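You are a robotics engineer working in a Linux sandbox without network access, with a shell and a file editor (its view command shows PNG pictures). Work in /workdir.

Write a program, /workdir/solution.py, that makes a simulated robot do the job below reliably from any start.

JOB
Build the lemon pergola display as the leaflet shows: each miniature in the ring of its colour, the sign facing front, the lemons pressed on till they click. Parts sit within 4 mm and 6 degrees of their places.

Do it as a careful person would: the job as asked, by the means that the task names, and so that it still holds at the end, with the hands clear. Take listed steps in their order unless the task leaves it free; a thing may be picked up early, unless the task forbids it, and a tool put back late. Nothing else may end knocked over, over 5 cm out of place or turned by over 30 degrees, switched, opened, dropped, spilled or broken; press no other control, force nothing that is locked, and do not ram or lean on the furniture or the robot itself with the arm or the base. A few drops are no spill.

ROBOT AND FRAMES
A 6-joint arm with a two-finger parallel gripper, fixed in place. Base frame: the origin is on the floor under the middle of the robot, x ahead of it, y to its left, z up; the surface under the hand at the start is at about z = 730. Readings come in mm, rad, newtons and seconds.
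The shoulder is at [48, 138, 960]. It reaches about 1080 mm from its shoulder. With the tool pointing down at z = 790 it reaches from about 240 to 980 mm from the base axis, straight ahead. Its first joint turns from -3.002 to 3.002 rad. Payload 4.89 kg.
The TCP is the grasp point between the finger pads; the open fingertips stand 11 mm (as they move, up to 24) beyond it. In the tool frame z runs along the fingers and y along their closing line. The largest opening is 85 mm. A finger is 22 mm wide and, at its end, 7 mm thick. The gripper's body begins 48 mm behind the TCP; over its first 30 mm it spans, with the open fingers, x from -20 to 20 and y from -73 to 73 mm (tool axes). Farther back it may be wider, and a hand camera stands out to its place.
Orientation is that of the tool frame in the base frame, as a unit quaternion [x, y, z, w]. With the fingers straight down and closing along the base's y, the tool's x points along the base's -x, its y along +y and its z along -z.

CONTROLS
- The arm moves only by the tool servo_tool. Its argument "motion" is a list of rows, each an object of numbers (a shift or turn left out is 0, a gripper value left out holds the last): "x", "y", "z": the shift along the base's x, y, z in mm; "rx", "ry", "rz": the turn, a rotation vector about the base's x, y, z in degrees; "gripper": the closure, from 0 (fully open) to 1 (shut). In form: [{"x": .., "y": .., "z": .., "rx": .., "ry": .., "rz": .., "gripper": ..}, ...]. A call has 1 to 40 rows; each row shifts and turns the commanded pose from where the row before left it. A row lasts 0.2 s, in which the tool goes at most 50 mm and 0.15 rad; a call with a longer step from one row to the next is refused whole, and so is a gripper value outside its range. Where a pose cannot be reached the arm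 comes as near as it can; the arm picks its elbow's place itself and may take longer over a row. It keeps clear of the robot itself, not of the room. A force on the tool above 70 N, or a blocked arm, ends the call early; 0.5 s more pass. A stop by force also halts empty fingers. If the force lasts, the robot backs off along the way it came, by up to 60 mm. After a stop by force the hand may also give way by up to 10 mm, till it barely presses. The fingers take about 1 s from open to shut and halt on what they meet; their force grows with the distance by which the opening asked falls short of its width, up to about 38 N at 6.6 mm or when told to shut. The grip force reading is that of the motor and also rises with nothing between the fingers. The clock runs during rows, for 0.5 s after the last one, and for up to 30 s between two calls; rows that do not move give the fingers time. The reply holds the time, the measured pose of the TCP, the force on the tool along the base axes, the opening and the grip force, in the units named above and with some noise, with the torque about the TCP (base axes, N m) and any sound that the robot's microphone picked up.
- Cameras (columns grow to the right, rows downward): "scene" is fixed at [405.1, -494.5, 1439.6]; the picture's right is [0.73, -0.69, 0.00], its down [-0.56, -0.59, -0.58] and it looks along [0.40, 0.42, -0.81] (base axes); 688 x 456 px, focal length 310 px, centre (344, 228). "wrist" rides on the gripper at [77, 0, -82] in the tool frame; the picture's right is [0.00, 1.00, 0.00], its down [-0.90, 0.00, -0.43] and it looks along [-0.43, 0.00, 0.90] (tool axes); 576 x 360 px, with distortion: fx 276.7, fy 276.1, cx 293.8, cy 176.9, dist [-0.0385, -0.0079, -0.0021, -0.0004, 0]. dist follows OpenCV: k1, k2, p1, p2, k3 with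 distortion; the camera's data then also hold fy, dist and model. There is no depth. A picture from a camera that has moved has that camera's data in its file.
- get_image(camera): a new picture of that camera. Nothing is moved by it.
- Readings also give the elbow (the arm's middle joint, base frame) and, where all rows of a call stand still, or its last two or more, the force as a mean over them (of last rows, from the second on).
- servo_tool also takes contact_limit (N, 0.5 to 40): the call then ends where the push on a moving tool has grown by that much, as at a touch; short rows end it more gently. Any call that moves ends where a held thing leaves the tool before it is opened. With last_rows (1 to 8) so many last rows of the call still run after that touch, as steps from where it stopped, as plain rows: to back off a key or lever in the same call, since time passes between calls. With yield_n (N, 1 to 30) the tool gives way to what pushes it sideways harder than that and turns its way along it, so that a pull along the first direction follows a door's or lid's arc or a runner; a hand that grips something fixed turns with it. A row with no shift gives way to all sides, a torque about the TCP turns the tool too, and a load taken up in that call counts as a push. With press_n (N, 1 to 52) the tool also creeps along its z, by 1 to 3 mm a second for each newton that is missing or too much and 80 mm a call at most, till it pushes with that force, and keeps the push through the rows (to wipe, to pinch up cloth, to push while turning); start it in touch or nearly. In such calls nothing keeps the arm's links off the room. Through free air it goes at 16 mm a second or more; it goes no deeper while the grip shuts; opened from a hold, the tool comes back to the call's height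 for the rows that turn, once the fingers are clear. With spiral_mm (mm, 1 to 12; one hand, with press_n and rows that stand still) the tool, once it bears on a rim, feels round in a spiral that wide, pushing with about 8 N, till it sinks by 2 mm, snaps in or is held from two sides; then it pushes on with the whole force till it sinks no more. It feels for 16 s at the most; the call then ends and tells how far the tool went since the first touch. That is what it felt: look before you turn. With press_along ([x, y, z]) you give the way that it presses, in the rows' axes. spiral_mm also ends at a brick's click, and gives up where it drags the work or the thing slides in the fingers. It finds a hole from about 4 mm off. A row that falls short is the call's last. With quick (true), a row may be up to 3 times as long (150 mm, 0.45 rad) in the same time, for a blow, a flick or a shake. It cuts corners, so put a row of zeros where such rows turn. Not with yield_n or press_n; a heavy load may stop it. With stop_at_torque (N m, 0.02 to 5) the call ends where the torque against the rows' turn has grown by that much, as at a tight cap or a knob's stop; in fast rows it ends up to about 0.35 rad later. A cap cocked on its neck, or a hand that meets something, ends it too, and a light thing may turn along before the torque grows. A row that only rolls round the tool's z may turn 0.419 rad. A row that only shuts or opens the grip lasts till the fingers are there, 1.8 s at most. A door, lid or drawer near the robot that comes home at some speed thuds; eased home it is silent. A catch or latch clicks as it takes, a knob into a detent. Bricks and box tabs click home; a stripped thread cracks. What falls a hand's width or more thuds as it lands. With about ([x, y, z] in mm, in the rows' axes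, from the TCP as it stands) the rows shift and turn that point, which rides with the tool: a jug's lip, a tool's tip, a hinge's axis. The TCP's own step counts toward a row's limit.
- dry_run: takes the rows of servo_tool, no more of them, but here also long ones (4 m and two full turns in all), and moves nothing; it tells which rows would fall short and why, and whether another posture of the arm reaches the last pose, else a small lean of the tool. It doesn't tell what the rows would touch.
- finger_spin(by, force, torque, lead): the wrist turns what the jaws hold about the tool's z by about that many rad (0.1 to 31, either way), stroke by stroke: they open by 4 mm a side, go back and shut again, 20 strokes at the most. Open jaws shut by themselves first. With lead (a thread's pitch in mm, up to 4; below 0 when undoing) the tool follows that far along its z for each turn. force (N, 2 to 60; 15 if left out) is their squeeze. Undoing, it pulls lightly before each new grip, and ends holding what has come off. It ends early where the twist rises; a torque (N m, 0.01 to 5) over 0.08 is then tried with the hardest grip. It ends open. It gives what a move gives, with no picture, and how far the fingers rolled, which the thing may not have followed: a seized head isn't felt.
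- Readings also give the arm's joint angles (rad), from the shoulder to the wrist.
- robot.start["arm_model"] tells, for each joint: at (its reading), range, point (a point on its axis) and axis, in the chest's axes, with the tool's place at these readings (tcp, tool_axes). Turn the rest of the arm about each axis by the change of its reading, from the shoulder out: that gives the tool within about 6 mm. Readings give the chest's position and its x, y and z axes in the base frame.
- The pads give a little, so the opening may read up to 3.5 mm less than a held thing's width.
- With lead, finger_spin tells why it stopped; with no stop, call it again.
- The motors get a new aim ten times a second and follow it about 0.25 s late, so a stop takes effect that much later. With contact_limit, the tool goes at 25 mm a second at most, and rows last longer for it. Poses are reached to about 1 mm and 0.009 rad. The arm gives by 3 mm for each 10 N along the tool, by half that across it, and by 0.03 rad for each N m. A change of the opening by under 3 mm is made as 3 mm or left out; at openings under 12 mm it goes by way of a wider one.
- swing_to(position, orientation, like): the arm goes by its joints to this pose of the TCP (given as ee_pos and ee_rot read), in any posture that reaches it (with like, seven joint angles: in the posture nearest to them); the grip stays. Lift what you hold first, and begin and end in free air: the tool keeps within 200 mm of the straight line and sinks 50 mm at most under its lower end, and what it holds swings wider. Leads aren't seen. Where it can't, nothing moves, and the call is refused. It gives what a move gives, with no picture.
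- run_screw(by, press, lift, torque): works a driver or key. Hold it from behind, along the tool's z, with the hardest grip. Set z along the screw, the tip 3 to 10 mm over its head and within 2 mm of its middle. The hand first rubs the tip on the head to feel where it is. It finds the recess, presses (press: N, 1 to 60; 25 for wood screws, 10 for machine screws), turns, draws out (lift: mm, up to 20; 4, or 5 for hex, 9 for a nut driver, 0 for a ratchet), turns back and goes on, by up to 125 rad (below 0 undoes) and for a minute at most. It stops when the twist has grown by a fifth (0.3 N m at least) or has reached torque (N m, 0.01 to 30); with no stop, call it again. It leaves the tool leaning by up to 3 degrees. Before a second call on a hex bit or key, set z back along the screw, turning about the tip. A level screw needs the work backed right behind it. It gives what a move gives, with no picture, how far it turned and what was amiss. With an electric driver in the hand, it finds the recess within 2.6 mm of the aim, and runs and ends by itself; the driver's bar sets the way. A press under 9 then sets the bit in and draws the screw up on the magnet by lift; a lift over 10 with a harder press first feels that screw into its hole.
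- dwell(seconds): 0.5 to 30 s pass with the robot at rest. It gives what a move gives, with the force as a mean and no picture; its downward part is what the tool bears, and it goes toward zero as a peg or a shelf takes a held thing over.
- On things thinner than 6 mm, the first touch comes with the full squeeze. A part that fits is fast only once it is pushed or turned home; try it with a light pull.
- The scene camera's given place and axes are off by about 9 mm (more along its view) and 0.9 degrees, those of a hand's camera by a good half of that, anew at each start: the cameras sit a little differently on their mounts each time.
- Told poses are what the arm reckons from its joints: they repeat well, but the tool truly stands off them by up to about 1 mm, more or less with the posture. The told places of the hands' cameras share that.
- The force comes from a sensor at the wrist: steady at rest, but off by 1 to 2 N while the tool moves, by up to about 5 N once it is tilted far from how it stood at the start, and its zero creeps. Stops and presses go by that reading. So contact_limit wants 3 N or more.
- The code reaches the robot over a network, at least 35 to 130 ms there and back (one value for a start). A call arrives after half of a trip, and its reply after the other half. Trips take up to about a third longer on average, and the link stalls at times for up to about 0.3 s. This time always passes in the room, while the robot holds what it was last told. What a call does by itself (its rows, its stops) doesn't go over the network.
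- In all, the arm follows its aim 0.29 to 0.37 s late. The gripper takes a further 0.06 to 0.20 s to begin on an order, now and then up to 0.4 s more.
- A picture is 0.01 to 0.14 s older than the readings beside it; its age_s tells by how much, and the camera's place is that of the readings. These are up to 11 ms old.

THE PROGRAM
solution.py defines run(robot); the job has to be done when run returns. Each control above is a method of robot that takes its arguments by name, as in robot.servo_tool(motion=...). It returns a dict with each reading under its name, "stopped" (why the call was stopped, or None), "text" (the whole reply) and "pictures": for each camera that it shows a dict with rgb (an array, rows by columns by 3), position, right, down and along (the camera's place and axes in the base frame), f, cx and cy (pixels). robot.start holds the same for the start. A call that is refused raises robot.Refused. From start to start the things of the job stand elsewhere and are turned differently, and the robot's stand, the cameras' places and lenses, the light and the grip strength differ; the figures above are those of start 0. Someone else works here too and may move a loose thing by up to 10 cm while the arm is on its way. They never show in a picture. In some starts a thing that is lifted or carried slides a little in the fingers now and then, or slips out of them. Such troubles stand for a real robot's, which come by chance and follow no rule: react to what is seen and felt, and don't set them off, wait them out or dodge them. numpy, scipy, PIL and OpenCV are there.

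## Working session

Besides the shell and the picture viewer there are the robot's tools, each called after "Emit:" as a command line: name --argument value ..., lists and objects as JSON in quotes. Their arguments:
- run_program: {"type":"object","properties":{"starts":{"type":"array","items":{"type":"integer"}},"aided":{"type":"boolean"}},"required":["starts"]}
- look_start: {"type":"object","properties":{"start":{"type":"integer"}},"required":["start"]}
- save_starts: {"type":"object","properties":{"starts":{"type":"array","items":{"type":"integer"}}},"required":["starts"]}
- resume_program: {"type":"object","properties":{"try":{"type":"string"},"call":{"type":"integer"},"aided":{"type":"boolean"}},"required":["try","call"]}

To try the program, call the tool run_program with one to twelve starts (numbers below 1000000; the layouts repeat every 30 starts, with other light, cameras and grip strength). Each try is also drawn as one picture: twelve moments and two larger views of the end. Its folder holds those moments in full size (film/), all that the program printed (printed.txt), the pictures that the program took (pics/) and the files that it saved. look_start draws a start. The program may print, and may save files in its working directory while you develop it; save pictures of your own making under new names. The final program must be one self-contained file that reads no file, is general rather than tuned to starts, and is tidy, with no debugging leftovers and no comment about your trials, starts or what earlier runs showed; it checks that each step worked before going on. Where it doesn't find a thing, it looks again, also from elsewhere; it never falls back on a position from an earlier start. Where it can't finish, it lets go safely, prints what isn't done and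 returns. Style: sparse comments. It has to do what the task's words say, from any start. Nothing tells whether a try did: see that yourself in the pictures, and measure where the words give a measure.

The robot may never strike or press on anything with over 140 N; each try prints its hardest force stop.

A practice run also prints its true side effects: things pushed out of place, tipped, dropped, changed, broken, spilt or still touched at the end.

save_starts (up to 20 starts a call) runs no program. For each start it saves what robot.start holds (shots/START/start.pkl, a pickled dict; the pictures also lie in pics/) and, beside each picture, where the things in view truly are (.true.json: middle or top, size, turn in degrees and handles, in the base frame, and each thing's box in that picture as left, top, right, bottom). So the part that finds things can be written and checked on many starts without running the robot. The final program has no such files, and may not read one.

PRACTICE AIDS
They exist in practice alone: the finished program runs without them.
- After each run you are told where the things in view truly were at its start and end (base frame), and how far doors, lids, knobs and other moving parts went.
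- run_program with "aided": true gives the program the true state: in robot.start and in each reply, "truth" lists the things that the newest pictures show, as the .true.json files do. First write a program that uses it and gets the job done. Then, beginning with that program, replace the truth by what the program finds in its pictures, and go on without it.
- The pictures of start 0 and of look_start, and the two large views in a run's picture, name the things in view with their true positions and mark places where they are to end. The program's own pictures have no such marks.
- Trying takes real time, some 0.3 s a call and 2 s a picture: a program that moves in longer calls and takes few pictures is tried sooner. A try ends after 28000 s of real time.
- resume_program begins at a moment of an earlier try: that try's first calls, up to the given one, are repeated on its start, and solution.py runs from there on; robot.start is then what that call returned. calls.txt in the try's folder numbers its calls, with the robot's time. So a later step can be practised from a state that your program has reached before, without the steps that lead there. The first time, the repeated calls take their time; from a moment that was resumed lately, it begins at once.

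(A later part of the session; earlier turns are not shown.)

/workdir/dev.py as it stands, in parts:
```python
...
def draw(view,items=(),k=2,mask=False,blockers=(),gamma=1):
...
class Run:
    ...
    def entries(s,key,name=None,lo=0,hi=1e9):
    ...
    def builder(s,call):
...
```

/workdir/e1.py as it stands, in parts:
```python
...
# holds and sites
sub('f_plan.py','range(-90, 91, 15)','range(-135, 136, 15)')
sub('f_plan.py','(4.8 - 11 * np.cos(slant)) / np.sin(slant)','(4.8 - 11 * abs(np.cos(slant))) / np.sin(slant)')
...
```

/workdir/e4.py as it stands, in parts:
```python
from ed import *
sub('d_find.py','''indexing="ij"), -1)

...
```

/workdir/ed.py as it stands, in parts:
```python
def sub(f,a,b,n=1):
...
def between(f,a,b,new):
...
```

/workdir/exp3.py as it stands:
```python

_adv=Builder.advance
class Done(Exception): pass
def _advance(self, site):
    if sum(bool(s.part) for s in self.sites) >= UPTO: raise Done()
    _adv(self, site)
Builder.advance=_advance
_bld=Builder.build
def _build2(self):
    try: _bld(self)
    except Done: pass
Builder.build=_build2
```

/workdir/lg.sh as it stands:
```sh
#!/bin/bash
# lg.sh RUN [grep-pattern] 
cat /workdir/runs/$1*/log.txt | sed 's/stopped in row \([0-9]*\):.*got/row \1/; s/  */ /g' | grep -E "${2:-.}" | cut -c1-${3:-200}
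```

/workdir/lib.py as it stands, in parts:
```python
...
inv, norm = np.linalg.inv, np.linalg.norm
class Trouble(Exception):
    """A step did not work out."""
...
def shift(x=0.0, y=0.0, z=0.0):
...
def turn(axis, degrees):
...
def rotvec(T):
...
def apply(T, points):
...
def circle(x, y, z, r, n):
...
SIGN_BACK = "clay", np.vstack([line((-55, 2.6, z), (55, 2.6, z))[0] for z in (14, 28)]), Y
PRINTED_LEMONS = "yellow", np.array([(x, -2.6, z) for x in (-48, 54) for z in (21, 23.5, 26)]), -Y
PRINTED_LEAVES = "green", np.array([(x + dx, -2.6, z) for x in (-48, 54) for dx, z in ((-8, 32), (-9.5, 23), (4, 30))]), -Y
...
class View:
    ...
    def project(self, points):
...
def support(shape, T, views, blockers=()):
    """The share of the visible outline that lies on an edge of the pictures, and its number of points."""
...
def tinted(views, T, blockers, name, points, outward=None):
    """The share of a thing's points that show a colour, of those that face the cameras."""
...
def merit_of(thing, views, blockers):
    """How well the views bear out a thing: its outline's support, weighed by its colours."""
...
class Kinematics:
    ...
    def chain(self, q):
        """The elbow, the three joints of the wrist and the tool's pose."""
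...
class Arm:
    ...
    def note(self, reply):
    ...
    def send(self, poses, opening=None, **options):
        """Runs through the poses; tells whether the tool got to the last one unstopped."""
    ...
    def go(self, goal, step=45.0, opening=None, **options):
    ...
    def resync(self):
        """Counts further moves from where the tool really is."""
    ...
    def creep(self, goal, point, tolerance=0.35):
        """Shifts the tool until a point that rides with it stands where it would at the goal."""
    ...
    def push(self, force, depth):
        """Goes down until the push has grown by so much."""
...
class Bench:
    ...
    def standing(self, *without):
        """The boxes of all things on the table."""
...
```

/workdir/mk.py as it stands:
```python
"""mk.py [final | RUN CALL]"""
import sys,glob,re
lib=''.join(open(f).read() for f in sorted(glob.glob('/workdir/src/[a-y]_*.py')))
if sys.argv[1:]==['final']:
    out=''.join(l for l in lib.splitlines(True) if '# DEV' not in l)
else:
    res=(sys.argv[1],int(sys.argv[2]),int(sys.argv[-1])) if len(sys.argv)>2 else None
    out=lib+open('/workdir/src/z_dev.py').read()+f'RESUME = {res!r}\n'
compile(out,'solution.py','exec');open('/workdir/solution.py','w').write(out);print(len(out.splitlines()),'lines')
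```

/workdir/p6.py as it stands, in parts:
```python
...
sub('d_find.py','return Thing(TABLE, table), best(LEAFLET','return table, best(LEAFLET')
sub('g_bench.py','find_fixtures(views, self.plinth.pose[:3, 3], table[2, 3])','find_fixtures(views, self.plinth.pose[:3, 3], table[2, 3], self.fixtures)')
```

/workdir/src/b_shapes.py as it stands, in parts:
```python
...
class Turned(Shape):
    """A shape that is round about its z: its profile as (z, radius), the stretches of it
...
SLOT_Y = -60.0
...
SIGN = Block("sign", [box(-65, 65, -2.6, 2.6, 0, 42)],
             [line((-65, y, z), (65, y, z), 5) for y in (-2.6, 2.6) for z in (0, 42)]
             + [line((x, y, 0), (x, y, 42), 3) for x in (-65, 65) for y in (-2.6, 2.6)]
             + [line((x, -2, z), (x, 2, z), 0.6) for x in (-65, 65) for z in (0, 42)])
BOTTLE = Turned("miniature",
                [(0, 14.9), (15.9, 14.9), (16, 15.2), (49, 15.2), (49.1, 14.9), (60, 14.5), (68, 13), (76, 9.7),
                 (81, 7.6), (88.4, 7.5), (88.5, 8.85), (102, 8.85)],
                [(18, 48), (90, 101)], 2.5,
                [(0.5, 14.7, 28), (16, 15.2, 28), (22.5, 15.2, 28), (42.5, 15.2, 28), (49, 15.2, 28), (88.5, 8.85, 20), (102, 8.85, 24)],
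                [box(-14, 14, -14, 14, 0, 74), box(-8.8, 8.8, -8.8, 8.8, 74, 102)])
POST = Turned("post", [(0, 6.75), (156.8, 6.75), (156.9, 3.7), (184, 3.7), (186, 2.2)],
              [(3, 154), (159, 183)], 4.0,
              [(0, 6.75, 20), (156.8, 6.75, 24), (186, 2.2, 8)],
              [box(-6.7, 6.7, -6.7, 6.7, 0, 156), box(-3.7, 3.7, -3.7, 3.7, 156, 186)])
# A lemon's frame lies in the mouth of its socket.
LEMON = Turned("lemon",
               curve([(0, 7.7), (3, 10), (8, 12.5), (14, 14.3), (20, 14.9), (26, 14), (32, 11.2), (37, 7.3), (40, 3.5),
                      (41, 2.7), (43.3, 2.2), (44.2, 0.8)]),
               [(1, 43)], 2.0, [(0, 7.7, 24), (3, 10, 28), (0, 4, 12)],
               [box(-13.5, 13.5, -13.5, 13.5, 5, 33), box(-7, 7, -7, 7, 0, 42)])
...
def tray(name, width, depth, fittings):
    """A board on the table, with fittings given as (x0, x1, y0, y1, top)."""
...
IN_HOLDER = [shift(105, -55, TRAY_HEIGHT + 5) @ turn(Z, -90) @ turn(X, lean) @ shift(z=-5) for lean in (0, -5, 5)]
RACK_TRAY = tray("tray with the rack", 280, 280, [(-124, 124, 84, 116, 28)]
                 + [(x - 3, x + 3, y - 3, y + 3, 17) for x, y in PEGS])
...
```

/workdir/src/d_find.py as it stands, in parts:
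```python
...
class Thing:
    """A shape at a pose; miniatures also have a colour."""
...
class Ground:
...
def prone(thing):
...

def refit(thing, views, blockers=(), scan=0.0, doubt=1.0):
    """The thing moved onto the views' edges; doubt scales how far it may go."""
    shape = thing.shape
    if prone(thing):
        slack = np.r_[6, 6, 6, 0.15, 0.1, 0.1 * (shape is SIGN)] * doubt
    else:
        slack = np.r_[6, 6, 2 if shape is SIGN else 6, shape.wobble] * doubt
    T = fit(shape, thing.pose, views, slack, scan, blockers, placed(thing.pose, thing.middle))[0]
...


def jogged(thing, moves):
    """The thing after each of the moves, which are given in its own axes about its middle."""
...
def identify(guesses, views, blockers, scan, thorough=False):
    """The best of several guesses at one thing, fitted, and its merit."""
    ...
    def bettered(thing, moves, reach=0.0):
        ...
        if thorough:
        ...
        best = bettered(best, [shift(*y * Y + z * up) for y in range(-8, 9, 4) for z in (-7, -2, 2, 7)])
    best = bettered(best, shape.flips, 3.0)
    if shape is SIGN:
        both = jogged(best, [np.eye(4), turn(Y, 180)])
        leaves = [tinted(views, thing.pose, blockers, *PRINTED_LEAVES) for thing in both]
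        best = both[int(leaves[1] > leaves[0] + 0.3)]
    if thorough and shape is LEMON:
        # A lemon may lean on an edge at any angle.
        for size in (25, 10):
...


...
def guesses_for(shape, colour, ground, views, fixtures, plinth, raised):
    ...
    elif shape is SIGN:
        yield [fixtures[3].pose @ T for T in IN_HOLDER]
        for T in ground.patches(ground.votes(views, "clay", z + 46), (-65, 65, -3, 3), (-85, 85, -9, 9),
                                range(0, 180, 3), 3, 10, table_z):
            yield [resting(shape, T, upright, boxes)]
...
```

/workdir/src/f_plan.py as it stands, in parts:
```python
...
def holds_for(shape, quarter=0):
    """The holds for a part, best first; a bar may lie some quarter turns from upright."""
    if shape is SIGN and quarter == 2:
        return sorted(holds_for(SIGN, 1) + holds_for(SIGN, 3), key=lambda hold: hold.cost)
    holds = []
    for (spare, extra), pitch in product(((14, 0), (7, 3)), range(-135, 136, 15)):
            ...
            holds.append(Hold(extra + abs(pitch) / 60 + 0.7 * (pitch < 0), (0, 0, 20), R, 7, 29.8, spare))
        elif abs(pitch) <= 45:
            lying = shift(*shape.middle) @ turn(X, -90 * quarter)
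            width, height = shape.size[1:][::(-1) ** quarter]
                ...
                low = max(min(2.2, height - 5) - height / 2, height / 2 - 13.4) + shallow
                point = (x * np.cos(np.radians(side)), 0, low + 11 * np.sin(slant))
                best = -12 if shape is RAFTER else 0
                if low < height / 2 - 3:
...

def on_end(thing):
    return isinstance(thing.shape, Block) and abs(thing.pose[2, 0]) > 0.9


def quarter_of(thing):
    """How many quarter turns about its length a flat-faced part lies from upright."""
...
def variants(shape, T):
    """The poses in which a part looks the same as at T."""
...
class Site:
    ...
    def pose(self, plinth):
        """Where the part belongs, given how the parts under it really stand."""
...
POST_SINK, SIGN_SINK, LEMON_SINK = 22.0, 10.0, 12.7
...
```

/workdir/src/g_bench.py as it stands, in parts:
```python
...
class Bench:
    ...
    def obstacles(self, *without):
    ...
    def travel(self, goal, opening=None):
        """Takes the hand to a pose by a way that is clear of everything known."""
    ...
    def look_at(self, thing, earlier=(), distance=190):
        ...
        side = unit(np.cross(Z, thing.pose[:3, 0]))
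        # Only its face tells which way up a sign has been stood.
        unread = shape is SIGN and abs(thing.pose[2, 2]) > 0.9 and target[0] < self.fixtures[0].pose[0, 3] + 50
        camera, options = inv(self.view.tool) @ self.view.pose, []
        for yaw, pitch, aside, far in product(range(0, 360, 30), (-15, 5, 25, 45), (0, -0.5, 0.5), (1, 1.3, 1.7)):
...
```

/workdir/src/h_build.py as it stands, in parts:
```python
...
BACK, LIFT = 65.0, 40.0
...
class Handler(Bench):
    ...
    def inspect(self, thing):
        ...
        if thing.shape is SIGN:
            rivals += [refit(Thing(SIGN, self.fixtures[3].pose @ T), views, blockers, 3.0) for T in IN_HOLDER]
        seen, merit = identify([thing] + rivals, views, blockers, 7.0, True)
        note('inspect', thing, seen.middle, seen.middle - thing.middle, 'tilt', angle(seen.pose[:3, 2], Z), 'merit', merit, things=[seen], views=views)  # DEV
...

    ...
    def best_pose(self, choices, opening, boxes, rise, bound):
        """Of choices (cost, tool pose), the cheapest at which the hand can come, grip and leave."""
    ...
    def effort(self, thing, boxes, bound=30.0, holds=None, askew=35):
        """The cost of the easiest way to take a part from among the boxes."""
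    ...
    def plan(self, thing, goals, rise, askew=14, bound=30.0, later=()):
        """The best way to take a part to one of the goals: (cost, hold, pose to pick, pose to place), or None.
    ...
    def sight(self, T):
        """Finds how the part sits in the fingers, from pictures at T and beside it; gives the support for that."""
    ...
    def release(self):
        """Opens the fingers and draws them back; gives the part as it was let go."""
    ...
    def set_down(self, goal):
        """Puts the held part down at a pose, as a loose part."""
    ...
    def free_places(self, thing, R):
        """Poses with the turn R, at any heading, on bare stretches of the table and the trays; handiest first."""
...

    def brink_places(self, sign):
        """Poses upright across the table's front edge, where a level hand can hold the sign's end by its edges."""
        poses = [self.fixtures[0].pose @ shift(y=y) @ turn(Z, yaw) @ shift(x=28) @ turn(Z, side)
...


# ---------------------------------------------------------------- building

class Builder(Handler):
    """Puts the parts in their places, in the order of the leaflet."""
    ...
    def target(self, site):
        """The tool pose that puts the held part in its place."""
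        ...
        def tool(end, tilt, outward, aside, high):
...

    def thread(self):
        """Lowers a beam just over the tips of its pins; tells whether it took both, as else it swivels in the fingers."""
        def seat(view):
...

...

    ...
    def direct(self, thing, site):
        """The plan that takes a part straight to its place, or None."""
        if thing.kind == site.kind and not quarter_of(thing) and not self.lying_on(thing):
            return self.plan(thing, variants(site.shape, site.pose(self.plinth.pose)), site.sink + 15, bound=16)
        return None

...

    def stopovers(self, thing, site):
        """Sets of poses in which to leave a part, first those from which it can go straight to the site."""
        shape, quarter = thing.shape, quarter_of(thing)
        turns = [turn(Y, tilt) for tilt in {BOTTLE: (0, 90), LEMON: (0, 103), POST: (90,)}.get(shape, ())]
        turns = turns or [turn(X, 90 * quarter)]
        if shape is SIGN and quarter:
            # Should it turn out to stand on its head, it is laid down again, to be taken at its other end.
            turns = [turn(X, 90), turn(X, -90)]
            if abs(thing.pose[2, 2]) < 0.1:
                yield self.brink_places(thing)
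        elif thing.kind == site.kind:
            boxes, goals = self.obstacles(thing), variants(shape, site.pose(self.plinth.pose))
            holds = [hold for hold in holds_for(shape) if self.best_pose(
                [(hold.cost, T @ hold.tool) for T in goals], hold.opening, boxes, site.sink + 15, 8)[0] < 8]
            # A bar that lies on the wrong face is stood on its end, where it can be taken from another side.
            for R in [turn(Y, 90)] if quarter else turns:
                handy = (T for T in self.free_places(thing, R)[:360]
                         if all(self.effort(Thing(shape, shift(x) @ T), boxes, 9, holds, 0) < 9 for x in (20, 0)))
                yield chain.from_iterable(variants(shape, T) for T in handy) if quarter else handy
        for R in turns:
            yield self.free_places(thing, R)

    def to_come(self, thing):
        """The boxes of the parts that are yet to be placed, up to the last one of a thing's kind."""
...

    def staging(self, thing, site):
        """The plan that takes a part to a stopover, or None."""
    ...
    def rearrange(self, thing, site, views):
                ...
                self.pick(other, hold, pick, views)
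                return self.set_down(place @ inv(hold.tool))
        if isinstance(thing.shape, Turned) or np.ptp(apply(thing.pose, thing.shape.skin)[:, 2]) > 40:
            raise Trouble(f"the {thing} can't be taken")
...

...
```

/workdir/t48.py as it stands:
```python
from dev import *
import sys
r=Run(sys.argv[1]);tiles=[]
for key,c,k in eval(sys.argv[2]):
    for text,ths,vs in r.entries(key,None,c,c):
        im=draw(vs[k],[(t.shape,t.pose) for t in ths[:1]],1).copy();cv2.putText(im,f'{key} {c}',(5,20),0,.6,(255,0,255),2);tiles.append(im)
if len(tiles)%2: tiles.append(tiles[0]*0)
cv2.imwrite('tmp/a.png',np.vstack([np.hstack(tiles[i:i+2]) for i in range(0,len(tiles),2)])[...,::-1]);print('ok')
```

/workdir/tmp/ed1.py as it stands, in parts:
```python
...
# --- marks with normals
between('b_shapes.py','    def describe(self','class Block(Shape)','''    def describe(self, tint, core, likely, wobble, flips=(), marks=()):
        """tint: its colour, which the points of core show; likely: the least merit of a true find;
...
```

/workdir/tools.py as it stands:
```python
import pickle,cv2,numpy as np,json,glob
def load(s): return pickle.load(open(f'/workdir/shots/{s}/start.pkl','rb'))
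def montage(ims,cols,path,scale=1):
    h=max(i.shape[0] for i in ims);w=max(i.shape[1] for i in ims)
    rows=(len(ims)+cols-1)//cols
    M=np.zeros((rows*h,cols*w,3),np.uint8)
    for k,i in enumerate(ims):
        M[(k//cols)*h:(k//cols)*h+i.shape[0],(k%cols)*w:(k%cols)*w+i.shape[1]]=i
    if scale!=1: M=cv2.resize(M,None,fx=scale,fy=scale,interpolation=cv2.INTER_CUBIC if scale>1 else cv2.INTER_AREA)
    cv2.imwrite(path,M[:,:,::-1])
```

```bash
cd /workdir && cp -r src src_bak9 && cat ed.py && cat > e5.py <<'E'
from ed import *
sub('b_shapes.py','''# A lemon's frame lies''','''PIN = Turned("pin", [(156.9, 3.7), (184, 3.7), (186, 2.2)], [(161, 185)], 2.0, [(186, 2.2, 8)], [])
# A lemon's frame lies''')
sub('d_find.py','''    best = bettered(best, shape.flips, 3.0)
''','''    best = bettered(best, shape.flips, 3.0)
    if shape is POST and prone(best):
        # On a tray of the same wood, only its outline shows the pin.
        both = [best] + [refit(other, views, blockers) for other in jogged(best, shape.flips)]
        pins = [support(PIN, thing.pose, views, blockers)[0] for thing in both]
        best = both[int(pins[1] > pins[0] + 0.08)]
''')
sub('f_plan.py','''    if shape is SIGN and quarter == 2:
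        return sorted(holds_for(SIGN, 1) + holds_for(SIGN, 3), key=lambda hold: hold.cost)
''','')
sub('g_bench.py','''        # Only its face tells which way up a sign has been stood.
        unread = shape is SIGN and abs(thing.pose[2, 2]) > 0.9 and target[0] < self.fixtures[0].pose[0, 3] + 50
''','''        # Only its face tells which edge of the sign is its top.
        unread = shape is SIGN and on_end(thing)
''')
s=open('src/h_build.py').read()
a=s.index('\n    def brink_places');b=s.index('\n\n# ---------------------------------------------------------------- building')
s=s[:a]+s[b:]
a=s.index('    def stopovers');b=s.index('    def to_come')
s=s[:a]+'''    def stopovers(self, thing, site):
        """Sets of poses in which to leave a part, first those from which it can go straight to the site."""
        shape, quarter = thing.shape, quarter_of(thing)
        turns = [turn(Y, tilt) for tilt in {BOTTLE: (0, 90), LEMON: (0, 103), POST: (90,)}.get(shape, ())]
        turns = turns or [turn(X, 90 * quarter)]
        if thing.kind == site.kind:
            # A part that lies on the wrong face is stood on its end, where it can be taken from another side.
            boxes, goals = self.obstacles(thing), variants(shape, site.pose(self.plinth.pose))
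            if shape is SIGN and quarter:
                goals = [goals[0] @ shift(z=65) @ turn(Z, yaw) @ turn(Y, end) @ shift(*-shape.middle)
                         for yaw in (0, 180) for end in (90, -90)]
                if quarter == 2 or abs(thing.pose[2, 2]) < 0.1:
                    yield goals
            holds = [hold for hold in holds_for(shape, quarter * (shape is SIGN)) if self.best_pose(
                [(hold.cost, T @ hold.tool) for T in goals], hold.opening, boxes, site.sink + 15, 8)[0] < 8]
            for R in [turn(Y, 90)] if quarter and shape is not SIGN else turns:
                handy = (T for T in self.free_places(thing, R)[:360]
                         if all(self.effort(Thing(shape, shift(x) @ T), boxes, 9, holds, 0) < 9 for x in (20, 0)))
                yield chain.from_iterable(variants(shape, T) for T in handy) if quarter else handy
        for R in turns:
            yield self.free_places(thing, R)

'''+s[b:]
s=s.replace('''                return self.set_down(place @ inv(hold.tool))
''','''                goal = Thing(other.shape, place @ inv(hold.tool))
                return (self.stand_in_slot if goal.shape is SIGN and on_end(goal) else self.set_down)(goal.pose)
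''')
s=s.replace('''    def thread(self):''','''    def stand_in_slot(self, goal):
        """Stands the sign on its end in the slot, feeling for that with one corner."""
        arm, corner = self.arm, self.plinth.pose @ shift(21, SLOT_Y, -SIGN_SINK)
        self.sight(shift(z=LIFT) @ goal @ inv(self.held.pose))
        T = goal @ inv(self.held.pose)
        tip = inv(T) @ corner
        cocked = corner @ turn(Y, 7) @ inv(tip)
        self.travel(shift(z=25) @ cocked)
        arm.creep(shift(z=SIGN_SINK + 4) @ cocked, tip[:3, 3])
        bias = arm.reply["force"][2]
        arm.push(4, SIGN_SINK + 4)
        note('slot touch', bias, (inv(corner) @ arm.pose @ tip)[:3, 3], arm.reply["force"])  # DEV
        if (arm.pose @ tip - corner)[2, 3] > 5:
            arm.send([arm.aim] * 5, press_n=max(3, 8 + bias), press_along=[0, 0, -1], spiral_mm=5)
            note('spiral', (inv(corner) @ arm.pose @ tip)[:3, 3], arm.reply["force"], [l for l in arm.reply['text'].split('\\n') if len(l) > 60 and not l.startswith(('chest', 'joint', 'elbow'))])  # DEV
        arm.resync()
        if (arm.pose @ tip - corner)[2, 3] > 5:
            arm.go(shift(z=LIFT) @ arm.aim, 5)
            raise Trouble("the sign does not go in")
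        arm.go(arm.aim @ inv(cocked) @ T, 1.5, contact_limit=10)
        note('upright', (inv(corner) @ arm.pose @ tip)[:3, 3], arm.reply["force"], arm.reply["stopped"])  # DEV
        self.loose.append(self.release())

    def thread(self):''')
open('src/h_build.py','w').write(s)
E
python3 e5.py && cat > t80.py <<'E'
from dev import *
import sys
r=Run(sys.argv[1]);b=r.builder(int(sys.argv[2]))
s=[t for t in b.loose if t.shape is SIGN][0];site=b.sites[5]
t0=time.time();p=b.staging(s,site);print(p[0],p[1].tool[:3,3],p[2][:3,2],p[3][:3,3],p[3][:3,2],time.time()-t0)
s.pose=p[3]@inv(p[1].tool)
if on_end(s): p=b.direct(s,site);print(p[0],p[1].tool[:3,3],p[2][:3,2],p[3][:3,3],p[3][:3,2],time.time()-t0)
E
for x in "061_start24 293" "061_start24 274" "061_start24 229" "061_start12 249" "061_start12 268" "061_start12 226"; do python3 t80.py $x; done
```

```text
def sub(f,a,b,n=1):
    f='/workdir/src/'+f
    s=open(f).read(); assert s.count(a)>=1,(f,a); open(f,'w').write(s.replace(a,b) if n==0 else s.replace(a,b,n))
def between(f,a,b,new):
    f='/workdir/src/'+f
    s=open(f).read(); i=s.index(a); j=s.index(b,i+1) if b else len(s); open(f,'w').write(s[:i]+new+s[j:])
8.073203176709537 [-15.99  21.37  21.  ] [ 0.61  0.35 -0.71] [702.65 -76.56 828.61] [-0.13 -0.69 -0.71] 0.909217357635498
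8.382583221737825 [-27.99  21.37  21.  ] [ 0.71 -0.06 -0.7 ] [702.65 -76.56 840.61] [-0.13 -0.69 -0.71] 1.982090950012207
15.116084047537324 [57.85 22.29 21.  ] [-0.27 -0.02 -0.96] [ 694.38 -119.43  870.47] [ 0.18  0.95 -0.26] 4.24205470085144
9.36599157748751 [56.31 22.69 21.  ] [ 0.5   0.   -0.86] [ 505.07 -160.8   868.75] [-0.85 -0.15 -0.5 ] 1.861090898513794
13.544452500394996 [56.31 22.69 21.  ] [ 0.5  -0.02 -0.87] [ 505.07 -160.8   868.75] [-0.85 -0.15 -0.5 ] 1.8354244232177734
4.597961012751196 [-45.    20.22  21.  ] [-0. -0. -1.] [561.37  68.53 760.18] [-0. -0. -1.] 3.5006344318389893Traceback (most recent call last):
  File "/workdir/t80.py", line 7, in <module>
    if on_end(s): p=b.direct(s,site);print(p[0],p[1].tool[:3,3],p[2][:3,2],p[3][:3,3],p[3][:3,2],time.time()-t0)
                                           ~^^^
TypeError: 'NoneType' object is not subscriptable
Traceback (most recent call last):
  File "/workdir/t80.py", line 7, in <module>
    if on_end(s): p=b.direct(s,site);print(p[0],p[1].tool[:3,3],p[2][:3,2],p[3][:3,3],p[3][:3,2],time.time()-t0)
                                           ~^^^
TypeError: 'NoneType' object is not subscriptable
Traceback (most recent call last):
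  File "/workdir/t80.py", line 7, in <module>
    if on_end(s): p=b.direct(s,site);print(p[0],p[1].tool[:3,3],p[2][:3,2],p[3][:3,3],p[3][:3,2],time.time()-t0)
                                           ~^^^
TypeError: 'NoneType' object is not subscriptable
Traceback (most recent call last):
  File "/workdir/t80.py", line 7, in <module>
    if on_end(s): p=b.direct(s,site);print(p[0],p[1].tool[:3,3],p[2][:3,2],p[3][:3,3],p[3][:3,2],time.time()-t0)
                                           ~^^^
TypeError: 'NoneType' object is not subscriptable
Traceback (most recent call last):
  File "/workdir/t80.py", line 7, in <module>
    if on_end(s): p=b.direct(s,site);print(p[0],p[1].tool[:3,3],p[2][:3,2],p[3][:3,3],p[3][:3,2],time.time()-t0)
                                           ~^^^
TypeError: 'NoneType' object is not subscriptable
```

```bash
cd /workdir && cat > e6.py <<'E'
from ed import *
sub('f_plan.py','''        elif abs(pitch) <= 45:
''','''        elif abs(pitch) <= (90 if shape is SIGN and quarter % 2 == 0 else 45):
''')
between('h_build.py','    def stopovers','    def to_come','''    def stopovers(self, thing, site):
        """Sets of poses in which to leave a part, first those from which it can go on to the site."""
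        def handy(poses, goals, bound, held_as=0):
            holds = [hold for hold in holds_for(shape, held_as) if self.best_pose(
                [(hold.cost + 1, T @ hold.tool) for T in goals], hold.opening, boxes, site.sink + 15, bound)[0] < bound]
            return (T for T in poses
                    if all(self.effort(Thing(shape, shift(x) @ T), boxes, bound, holds, 0) < bound for x in (roll, 0)))

        shape, quarter, boxes = thing.shape, quarter_of(thing), self.obstacles(thing)
        turns = [turn(Y, tilt) for tilt in {BOTTLE: (0, 90), LEMON: (0, 103), POST: (90,)}.get(shape, ())]
        turns, roll = turns or [turn(X, 90 * quarter)], 0 if shape is SIGN else 20
        places = variants(shape, site.pose(self.plinth.pose))
        # A part that lies on the wrong face is stood on its end, where it can be taken from another side.
        if thing.kind == site.kind and shape is SIGN:
            stands = [places[0] @ shift(z=65) @ turn(Z, yaw) @ turn(Y, end) @ shift(*-shape.middle)
                      for yaw in (0, 180) for end in (90, -90)]
            if quarter % 2 == 0 or abs(thing.pose[2, 2]) < 0.1:
                yield from (handy(stands, places, 14), stands)
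            yield handy(self.free_places(thing, turns[0]), stands, 12, quarter)
        elif thing.kind == site.kind:
            for R in [turn(Y, 90)] if quarter else turns:
                poses = handy(self.free_places(thing, R)[:360], places, 9)
                yield chain.from_iterable(variants(shape, T) for T in poses) if quarter else poses
        for R in turns:
            yield self.free_places(thing, R)

''')
E
python3 e6.py && cat > t80.py <<'E'
from dev import *
import sys
r=Run(sys.argv[1]);b=r.builder(int(sys.argv[2]))
s=[t for t in b.loose if t.shape is SIGN][0];site=b.sites[5];P=s.pose
for flip in (0,180):
  s.pose=P;print(sys.argv[1:],flip)
  for k in range(4):
    t0=time.time();p=b.direct(s,site);d=bool(p);p=p or b.staging(s,site)
    if not p: print('  NONE');break
    print('  direct' if d else '  stage',round(p[0],1),p[1].tool[:3,3],p[2][:3,2],p[3][:3,3],p[3][:3,2],round(time.time()-t0,1))
    if d: break
    was=on_end(s);s.pose=p[3]@inv(p[1].tool)
    if on_end(s) and not was: s.pose=jogged(s,[turn(Y,flip)])[0].pose
E
for x in "061_start24 293" "061_start24 229" "061_start12 249" "061_start12 226"; do python3 t80.py $x & done; wait
```

```text
['061_start12', '249'] 0
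  stage 9.4 [56.31 22.69 21.  ] [ 0.5   0.   -0.86] [ 505.07 -160.8   868.75] [-0.85 -0.15 -0.5 ] 11.8
  direct 13.4 [73.42  0.   50.49] [ 0.09 -0.49 -0.87] [ 495.63 -237.06  797.93] [-0.15  0.85 -0.5 ] 6.3
['061_start12', '249'] 180
  stage 9.4 [56.31 22.69 21.  ] [ 0.5   0.   -0.86] [ 505.07 -160.8   868.75] [-0.85 -0.15 -0.5 ] 11.6
  direct 14.0 [-6.4   0.   61.34] [-0.05  0.96 -0.26] [ 481.61 -158.48  808.78] [ 0.05 -0.25 -0.97] 9.2
['061_start24', '229'] 0
  stage 15.1 [57.85 22.29 21.  ] [-0.27 -0.02 -0.96] [ 694.38 -119.43  870.47] [ 0.18  0.95 -0.26] 15.3
  direct 13.3 [73.42 -0.   50.49] [-0.49  0.09 -0.87] [626.51 -83.65 798.11] [ 0.85 -0.16 -0.5 ] 3.3
['061_start24', '229'] 180
  stage 15.1 [57.85 22.29 21.  ] [-0.27 -0.02 -0.96] [ 694.38 -119.43  870.47] [ 0.18  0.95 -0.26] 15.0
  direct 15.1 [-31.4    0.    61.34] [ 0.92 -0.3  -0.26] [ 729.44 -103.49  808.95] [-0.25  0.05 -0.97] 7.5
['061_start24', '293'] 0
  stage 20.6 [-9.01 21.37 21.  ] [-0.61 -0.35 -0.71] [702.65 -76.56 803.61] [-0.13 -0.69 -0.71] 10.5
  direct 15.1 [73.42 -0.   50.49] [ 0.5  -0.03 -0.87] [626.51 -83.65 798.11] [ 0.85 -0.16 -0.5 ] 8.4
['061_start24', '293'] 180
  stage 20.6 [-9.01 21.37 21.  ] [-0.61 -0.35 -0.71] [702.65 -76.56 803.61] [-0.13 -0.69 -0.71] 9.8
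  stage 5.5 [-23.89   0.    45.63] [-0.25  0.05 -0.97] [ 722.78 -102.2   836.5 ] [-0.25  0.05 -0.97] 14.9
  stage 5.5 [-23.89   0.    45.63] [-0.25  0.05 -0.97] [ 722.78 -102.2   836.5 ] [-0.25  0.05 -0.97] 8.4
  stage 5.5 [-23.89   0.    45.63] [-0.25  0.05 -0.97] [ 722.78 -102.2   836.5 ] [-0.25  0.05 -0.97] 8.3
['061_start12', '226'] 0
  stage 4.6 [-45.    20.22  21.  ] [-0. -0. -1.] [561.37  68.53 760.18] [-0. -0. -1.] 21.2
  stage 8.8 [-40.99  21.37  21.  ] [ 0.71 -0.04 -0.71] [ 503.77 -161.03  853.43] [-0.7  -0.12 -0.71] 13.7
  direct 14.0 [-6.4   0.   61.34] [-0.05  0.96 -0.26] [ 481.61 -158.48  808.78] [ 0.05 -0.25 -0.97] 7.5
['061_start12', '226'] 180
  stage 4.6 [-45.    20.22  21.  ] [-0. -0. -1.] [561.37  68.53 760.18] [-0. -0. -1.] 9.6
  stage 8.8 [-40.99  21.37  21.  ] [ 0.71 -0.04 -0.71] [ 503.77 -161.03  853.43] [-0.7  -0.12 -0.71] 6.0
  direct 13.4 [73.42  0.   50.49] [ 0.09 -0.49 -0.87] [ 495.63 -237.06  797.93] [-0.15  0.85 -0.5 ] 2.8
```

```bash
cd /workdir && cat > e7.py <<'E'
from ed import *
sub('f_plan.py','''                point = (x * np.cos(np.radians(side)), 0, low + 11 * np.sin(slant))
''','''                point = (x * np.cos(np.radians(side)), 0, low + 11 * np.sin(slant) * (height < 30))
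''')
sub('h_build.py','''            return self.plan(thing, variants(site.shape, site.pose(self.plinth.pose)), site.sink + 15, bound=16)
''','''            goals = variants(site.shape, site.pose(self.plinth.pose))
            return self.plan(thing, goals, site.sink + 15, bound=24 if on_end(thing) else 16)
''')
E
python3 e7.py; for x in "061_start24 293" "061_start12 249"; do python3 t80.py $x & done; wait; python3 mk.py 061_start12 249 && cat exp3.py >> solution.py && echo "UPTO=6;MAX_TROUBLES=3" >> solution.py
```

```text
['061_start12', '249'] 0
  stage 9.4 [56.31 22.69 21.  ] [ 0.5   0.   -0.86] [ 505.07 -160.8   868.75] [-0.85 -0.15 -0.5 ] 7.0
  direct 17.9 [73.42  0.   46.97] [ 0.09 -0.49 -0.87] [ 495.63 -237.06  794.41] [-0.15  0.85 -0.5 ] 3.7
['061_start12', '249'] 180
  stage 9.4 [56.31 22.69 21.  ] [ 0.5   0.   -0.86] [ 505.07 -160.8   868.75] [-0.85 -0.15 -0.5 ] 6.8
  direct 15.3 [ 5.6   0.   58.49] [ 0.07  0.96 -0.26] [ 483.72 -170.3   805.93] [ 0.05 -0.25 -0.97] 5.0
['061_start24', '293'] 0
  stage 8.1 [-15.99  21.37  21.  ] [ 0.61  0.35 -0.71] [702.65 -76.56 828.61] [-0.13 -0.69 -0.71] 5.0
  stage 5.5 [-23.89   0.    35.  ] [-0.25  0.05 -0.97] [ 712.35 -100.19  836.5 ] [-0.25  0.05 -0.97] 8.2
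  stage 5.5 [-23.89   0.    35.  ] [-0.25  0.05 -0.97] [ 712.35 -100.19  836.5 ] [-0.25  0.05 -0.97] 8.2
  stage 5.5 [-23.89   0.    35.  ] [-0.25  0.05 -0.97] [ 712.35 -100.19  836.5 ] [-0.25  0.05 -0.97] 8.0
['061_start24', '293'] 180
  stage 8.1 [-15.99  21.37  21.  ] [ 0.61  0.35 -0.71] [702.65 -76.56 828.61] [-0.13 -0.69 -0.71] 4.7
  direct 19.3 [73.42 -0.   46.97] [ 0.5  -0.03 -0.87] [626.51 -83.65 794.58] [ 0.85 -0.16 -0.5 ] 4.4
2377 lines
```

Emit:
resume_program --try "061_start12" --call 249

```text
start 12: the program ran to its end; ended at 808 s after 121 calls; force stops 0; side effects: none; picture: runs/062_start12/film.png
truly, at the start (base frame, mm): tiled pergola plinth middle [542.0, -155.0, 744.0], turned -80.0 degrees; chestnut post middle [718.0, 267.0, 831.0], turned -93.0 degrees; chestnut post middle [714.0, 199.0, 831.0], turned -93.0 degrees; chestnut post middle [711.0, 131.0, 831.0], turned -93.0 degrees; chestnut post middle [707.0, 64.0, 831.0], turned -93.0 degrees; notched beam middle [739.0, -466.0, 754.0], turned -91.0 degrees; notched beam middle [691.0, -465.0, 754.0], turned -91.0 degrees; pergola rafter middle [551.0, -348.0, 754.0], turned -91.0 degrees; pergola rafter middle [554.0, -665.0, 738.0], turned 71.0 degrees; pergola rafter middle [642.0, -517.0, 746.0], turned -179.0 degrees; pergola rafter middle [502.0, -501.0, 752.0], turned -81.0 degrees; lemon display miniature middle [615.0, 114.0, 789.0], turned -80.0 degrees; melon display miniature middle [624.0, 284.0, 789.0], turned -113.0 degrees; pistachio display miniature middle [611.0, 57.0, 789.0], turned -69.0 degrees; aniseed display miniature middle [618.0, 171.0, 789.0], turned -91.0 degrees; berry display miniature middle [621.0, 228.0, 789.0], turned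 -102.0 degrees
truly, at the end (base frame, mm): tiled pergola plinth middle [542.0, -155.0, 744.0], turned -80.0 degrees; chestnut post middle [718.0, 267.0, 831.0], turned -93.0 degrees; chestnut post middle [714.0, 199.0, 831.0], turned -93.0 degrees; chestnut post middle [711.0, 131.0, 831.0], turned -93.0 degrees; chestnut post middle [707.0, 64.0, 831.0], turned -93.0 degrees; notched beam middle [739.0, -466.0, 754.0], turned -91.0 degrees; notched beam middle [691.0, -465.0, 754.0], turned -91.0 degrees; pergola rafter middle [551.0, -348.0, 754.0], turned -91.0 degrees; pergola rafter middle [554.0, -665.0, 738.0], turned 71.0 degrees; pergola rafter middle [643.0, -518.0, 746.0], turned -178.0 degrees; pergola rafter middle [504.0, 371.0, 738.0], turned -60.0 degrees; lemon display miniature middle [533.0, -69.0, 801.0], turned -99.0 degrees; melon display miniature middle [540.0, -111.0, 801.0], turned -179.0 degrees; pistachio display miniature middle [547.0, -154.0, 801.0], turned -104.0 degrees; aniseed display miniature middle [554.0, -196.0, 801.0], turned -141.0 degrees; berry display miniature middle [562.0, -239.0, 801.0], turned -152.0 degrees
Not placed: 1 x sign, 4 x post, 2 x beam, 4 x rafter, 4 x lemon; the sign is not where it was.
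calls 370 cpu 147
```

```bash
cd /workdir && ./lg.sh 062 . 420 | grep -v "in hand 0\.\|track" | head -70
```

```text
 251 522.8 --- checkpoint 5 cpu 0.72
 255 528.2 inspect sign [678.3 372.5 731.0] [0.8 -0.1 -2.5] tilt 89.64 merit 0.79
 255 528.2 stage sign 9.66 tilts 29.51 60.00 open 56 [56.3 22.7 21.0] to [505.1 -160.8 868.7]
 258 542.8 hover [-0.0 0.1 0.0] merit 0.78
 260 548.8 shut 42.20 [0.6 -2.0 1.6] [0.4 -0.5 0.1]
 266 562.8 in hand 0 [-0.0 -0.0 -0.0] [0.0 0.0 -0.1] merit 0.76
 267 564.2 creep [-0.9 0.6 -11.1] [-0.7 1.8 0.9]
 268 566.2 creep [1.0 -0.0 -0.4] [-1.7 1.8 -0.8]
 269 567.4 creep [-0.4 0.1 -0.2] [-2.4 1.6 1.9]
 270 568.4 creep [-0.2 0.3 -0.2] [-2.4 1.6 1.9]
 272 572.2 slot touch -2.10 [-0.4 -0.5 -0.0] [1.4 1.5 -1.6]
 273 575.0 upright [-0.2 -0.8 -0.0] [1.3 1.0 0.8] None
 275 578.6 --- checkpoint 5 cpu 11.93
 279 585.3 inspect sign [486.7 -166.6 812.7] [4.7 -2.0 0.4] tilt 89.91 merit 0.19
 279 585.3 TROUBLE the sign is not where it was
 303 610.7 surveyed 15 15 [-0.0 0.1 0.1]
 303 610.7 --- checkpoint 5 cpu 57.48
 307 648.6 inspect sign [720.8 -518.0 766.2] [11.7 5.8 -1.2] tilt 3.33 merit 0.28
 307 648.6 TROUBLE the sign is not where it was
 331 677.7 surveyed 15 15 [-0.1 -0.1 -0.0]
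 331 677.7 --- checkpoint 5 cpu 98.21
 335 715.5 inspect sign [723.9 -530.0 766.0] [1.5 3.1 -7.7] tilt 4.96 merit 0.32
 335 715.5 plan 4.81 tilts 4.96 0.00 open 19 [0.0 -0.0 59.3]
 338 727.5 hover [0.0 0.0 -0.1] merit 0.01
 338 727.5 TROUBLE the sign is not where it was
 362 755.0 surveyed 15 15 [-0.0 -0.0 -0.0]
 362 755.0 --- checkpoint 5 cpu 140.80
 366 795.2 inspect sign [723.3 -531.4 772.8] [-0.6 0.8 2.7] tilt 15.56 merit 0.37
 366 795.2 plan 5.07 tilts 15.56 0.00 open 19 [-0.0 0.0 59.3]
 369 802.7 hover [-0.0 -0.8 -0.0] merit 0.05
 369 802.7 TROUBLE the sign is not where it was
```

```bash
cd /workdir && python3 t48.py 062_start12 "[('inspect',279,0),('inspect',279,1)]"
```

```text
ok
```

View /workdir/tmp/a.png

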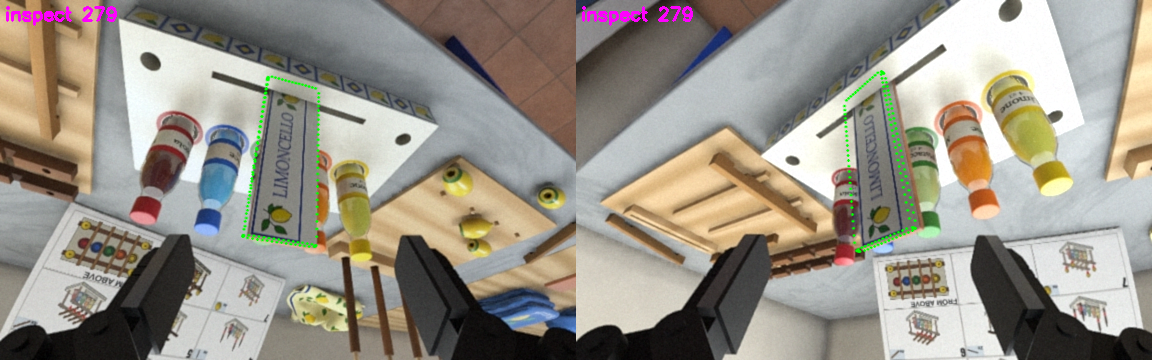

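```bash
cd /workdir && cat > t82.py <<'E'
from dev import *
import sys
r=Run(sys.argv[1]);c=int(sys.argv[2]);b=r.builder(c)
s=[t for t in b.loose if t.shape is SIGN][0];bl=b.standing(s)
for text,ths,vs in r.entries('inspect','sign',c,c+5):
    L=[s]+[refit(t,vs,bl,3.) for t in jogged(s,[np.eye(4),turn(Y,180),turn(Z,180)])]+[ths[0]]
    for t in L:
        print(t.middle,t.pose[:3,0],t.pose[:3,1],round(merit_of(t,vs,bl),2),np.round(support(SIGN,t.pose,vs,bl),2),[round(float(tinted(vs,t.pose,bl,*m)),2) for m in (SIGN_BACK,PRINTED_LEMONS,PRINTED_LEAVES,("clay",SIGN.core),SIGN.marks[1][1:])])
    t=L[1];ims=[]
    for v in vs:
        im=draw(v,[(SIGN,t.pose)],3,blockers=bl)
        for m,col in ((PRINTED_LEMONS,(255,0,0)),(PRINTED_LEAVES,(0,255,255))):
            for u in v.project(apply(t.pose,m[1])): cv2.circle(im,tuple(int(x) for x in (u+.5)*3),2,col,-1)
        u=(v.project(t.middle)*3).astype(int);ims.append(np.pad(im,((400,400),(400,400),(0,0)))[u[1]+50:u[1]+750,u[0]+150:u[0]+650])
    cv2.imwrite('tmp/a.png',np.hstack(ims)[...,::-1])
E
python3 t82.py 062 275
```

```text
[ 482.06 -164.53  812.35] [0. 0. 1.] [ 0.98  0.18 -0.  ] 0.04 [  0.32 224.  ] [0.0, 0.24, 0.0, 0.14, 1.0]
[ 484.47 -161.23  812.57] [ 0.06 -0.01  1.  ] [ 0.96  0.27 -0.06] 0.06 [  0.47 224.  ] [0.0, 0.27, 0.0, 0.22, 1.0]
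[ 484.14 -161.2   808.9 ] [-0.04  0.01 -1.  ] [ 0.95  0.3  -0.04] 0.06 [  0.44 221.  ] [0.0, 0.0, 0.1, 0.0, 0.94]
[ 484.68 -161.05  809.36] [-0.03  0.01 -1.  ] [-0.96 -0.29  0.02] 0.04 [  0.44 221.  ] [0.0, 0.0, 0.0, 0.22, 0.0]
[ 486.75 -166.55  812.73] [0.16 0.04 0.99] [ 0.96  0.24 -0.16] 0.19 [  0.32 228.  ] [0.0, 0.48, 0.0, 0.01, 0.95]
```

View /workdir/tmp/a.png

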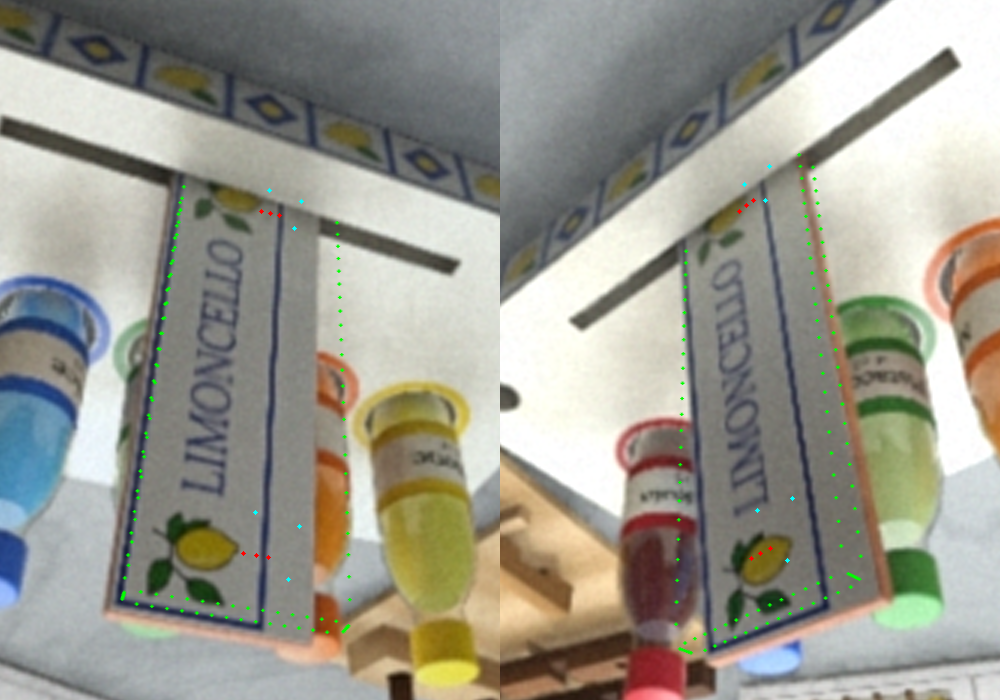

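```bash
cd /workdir && cat > e8.py <<'E'
from ed import *
sub('b_shapes.py','''RACK_TRAY = tray(''','''ON_END = [shift(0, SLOT_Y, -5) @ turn(X, lean) @ shift(z=60) @ turn(Z, yaw) @ turn(Y, end) @ shift(*-SIGN.middle)
          for lean, yaw, end in product((0, -5, 5), (0, 180), (90, -90))]
RACK_TRAY = tray(''')
sub('d_find.py','''        yield [fixtures[3].pose @ T for T in IN_HOLDER]
''','''        yield [fixtures[3].pose @ T for T in IN_HOLDER]
        yield [plinth.pose @ T for T in ON_END]
''')
sub('d_find.py','''    if prone(thing):
        slack''','''    if shape is SIGN and on_end(thing):
        slack = np.r_[1, 3, 4, 0.01, 0.02, 0.04] * doubt
    elif prone(thing):
        slack''')
sub('f_plan.py','''def on_end(thing):
    return isinstance(thing.shape, Block) and abs(thing.pose[2, 0]) > 0.9


''','')
sub('d_find.py','''def refit(''','''def on_end(thing):
    return isinstance(thing.shape, Block) and abs(thing.pose[2, 0]) > 0.9


def refit(''')
sub('h_build.py','''            rivals += [refit(Thing(SIGN, self.fixtures[3].pose @ T), views, blockers, 3.0) for T in IN_HOLDER]
''','''            seat, poses = (self.plinth, ON_END) if on_end(thing) else (self.fixtures[3], IN_HOLDER)
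            rivals += [refit(Thing(SIGN, seat.pose @ T), views, blockers, 3.0) for T in poses]
''')
sub('h_build.py','''            stands = [places[0] @ shift(z=65) @ turn(Z, yaw) @ turn(Y, end) @ shift(*-shape.middle)
                      for yaw in (0, 180) for end in (90, -90)]
''','''            stands = [self.plinth.pose @ T for T in ON_END[:4]]
            stands = [T for T in stands if norm(rotvec(T @ inv(thing.pose))) > 0.5]
''')
E
python3 e8.py; cat > t82.py <<'E'
from dev import *
import sys
r=Run(sys.argv[1]);c=int(sys.argv[2]);b=r.builder(c)
s=[t for t in b.loose if t.shape is SIGN][0];bl=b.standing(s)
for text,ths,vs in r.entries('inspect','sign',c,c+5):
    L=[refit(Thing(SIGN,b.plinth.pose@T),vs,bl,3.) for T in ON_END];L.append(identify([s]+L,vs,bl,7.,True)[0])
    for t in L:
        print(t.middle,t.pose[:3,0],t.pose[:3,1],round(merit_of(t,vs,bl),2),np.round(support(SIGN,t.pose,vs,bl),2),[round(float(tinted(vs,t.pose,bl,*m)),2) for m in (SIGN_BACK,PRINTED_LEMONS,PRINTED_LEAVES,("clay",SIGN.core),SIGN.marks[1][1:])])
    t=L[-1];ims=[]
    for v in vs:
        im=draw(v,[(SIGN,t.pose)],3,blockers=bl)
        for m,col in ((PRINTED_LEMONS,(255,0,0)),(PRINTED_LEAVES,(0,255,255))):
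            for u in v.project(apply(t.pose,m[1])): cv2.circle(im,tuple(int(x) for x in (u+.5)*3),2,col,-1)
        u=(v.project(t.middle)*3).astype(int);ims.append(np.pad(im,((400,400),(400,400),(0,0)))[u[1]+50:u[1]+750,u[0]+150:u[0]+650])
    cv2.imwrite('tmp/a.png',np.hstack(ims)[...,::-1])
E
python3 t82.py 062 275
```

```text
[ 483.67 -161.61  812.43] [-0.01  0.02 -1.  ] [ 0.98  0.18 -0.01] 0.05 [  0.37 224.  ] [0.0, 0.0, 0.0, 0.04, 0.98]
[ 483.47 -161.77  812.76] [ 0.01 -0.02  1.  ] [ 0.98  0.18 -0.  ] 0.05 [  0.38 224.  ] [0.0, 0.0, 0.0, 0.23, 1.0]
[ 483.7  -161.62  812.44] [-0.01  0.02 -1.  ] [-0.98 -0.18  0.01] 0.04 [  0.38 224.  ] [0.0, 0.0, 0.0, 0.24, 0.0]
[ 482.06 -162.63  812.77] [-0.04 -0.04  1.  ] [-0.98 -0.18 -0.04] 0.04 [  0.39 224.  ] [0.0, 0.0, 0.0, 0.05, 0.0]
[ 491.33 -162.95  811.17] [-0.12 -0.02 -0.99] [ 0.98  0.18 -0.12] 0.79 [  0.61 224.  ] [0.0, 1.0, 0.44, 0.0, 0.95]
[ 491.25 -162.99  811.12] [0.13 0.02 0.99] [ 0.98  0.18 -0.13] 0.07 [  0.61 224.  ] [0.0, 0.01, 0.0, 0.4, 1.0]
[ 491.27 -162.98  811.13] [-0.13 -0.02 -0.99] [-0.98 -0.18  0.13] 0.06 [  0.61 224.  ] [0.0, 0.0, 0.0, 0.4, 0.0]
[ 491.32 -162.95  811.14] [0.12 0.02 0.99] [-0.98 -0.18  0.13] 0.06 [  0.61 224.  ] [0.0, 0.0, 0.0, 0.0, 0.0]
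[ 480.49 -165.41  812.48] [ 0.09  0.02 -1.  ] [0.98 0.17 0.09] 0.2 [  0.36 224.  ] [0.0, 0.47, 0.01, 0.08, 0.96]
[ 474.95 -167.08  811.66] [-0.12 -0.03  0.99] [0.98 0.18 0.12] 0.04 [  0.33 224.  ] [0.0, 0.26, 0.0, 0.08, 0.97]
[ 474.88 -167.11  811.82] [ 0.12  0.03 -0.99] [-0.98 -0.17 -0.12] 0.03 [  0.33 224.  ] [0.01, 0.0, 0.0, 0.08, 0.0]
[ 474.96 -167.07  811.73] [-0.12 -0.03  0.99] [-0.98 -0.17 -0.12] 0.03 [  0.33 224.  ] [0.01, 0.0, 0.0, 0.0, 0.0]
[ 491.94 -162.77  811.6 ] [-0.14 -0.02 -0.99] [ 0.97  0.21 -0.14] 0.86 [  0.65 224.  ] [0.0, 1.0, 0.56, 0.0, 0.95]
```

```bash
cd /workdir && python3 - <<'E'
from ed import *
sub('b_shapes.py','product((0, -5, 5), (0, 180), (90, -90))','product((0, -7, 7), (0, 180), (90, -90))')
E
for x in "061_start24 293" "061_start24 229" "061_start8 536"; do python3 t80.py $x & done; wait; python3 mk.py 062_start12 275 && cat exp3.py >> solution.py && echo "UPTO=6;MAX_TROUBLES=1" >> solution.py; tail -2 runs/062_start12/calls.txt; head -2 runs/062_start12/calls.txt
```

```text
['061_start24', '229'] 0
  stage 15.1 [57.85 22.29 21.  ] [-0.27 -0.02 -0.96] [ 694.38 -119.43  870.47] [ 0.18  0.95 -0.26] 14.1
  direct 17.5 [73.42 -0.   46.97] [-0.49  0.09 -0.87] [626.51 -83.65 794.58] [ 0.85 -0.16 -0.5 ] 3.2
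['061_start24', '229'] 180
  stage 15.1 [57.85 22.29 21.  ] [-0.27 -0.02 -0.96] [ 694.38 -119.43  870.47] [ 0.18  0.95 -0.26] 13.5
  direct 18.2 [-31.4    0.    58.49] [ 0.92 -0.3  -0.26] [ 729.44 -103.49  806.1 ] [-0.25  0.05 -0.97] 5.7
['061_start24', '293'] 0
  stage 8.1 [-15.99  21.37  21.  ] [ 0.61  0.35 -0.71] [702.65 -76.56 828.61] [-0.13 -0.69 -0.71] 7.7
  stage 8.7 [-23.89   0.    35.  ] [-0.26 -0.01 -0.97] [684.86 -94.89 836.5 ] [ 0.25 -0.05 -0.97] 13.6
  direct 18.2 [-31.4    0.    58.49] [ 0.92 -0.3  -0.26] [ 729.44 -103.49  806.1 ] [-0.25  0.05 -0.97] 6.9
['061_start24', '293'] 180
  stage 8.1 [-15.99  21.37  21.  ] [ 0.61  0.35 -0.71] [702.65 -76.56 828.61] [-0.13 -0.69 -0.71] 8.2
  direct 19.3 [73.42 -0.   46.97] [ 0.5  -0.03 -0.87] [626.51 -83.65 794.58] [ 0.85 -0.16 -0.5 ] 4.4
['061_start8', '536'] 0
  stage 10.6 [-56.31  22.69  21.  ] [ 0.49 -0.07 -0.87] [632.18  60.2  868.89] [-0.61 -0.61 -0.5 ] 16.6
  direct 17.2 [-73.42   0.    46.97] [-0.35  0.35 -0.87] [667.98  -7.79 794.55] [-0.61  0.61 -0.5 ] 8.4
['061_start8', '536'] 180
  stage 10.6 [-56.31  22.69  21.  ] [ 0.49 -0.07 -0.87] [632.18  60.2  868.89] [-0.61 -0.61 -0.5 ] 14.7
  direct 19.7 [69.49  0.   46.09] [ 0.5  -0.5  -0.71] [567.03  93.36 793.67] [ 0.5  -0.5  -0.71] 3.8
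2383 lines
369 802.9 s get_image
370 808.2 s servo_tool
1 1.7 s servo_tool
2 1.8 s get_image
```

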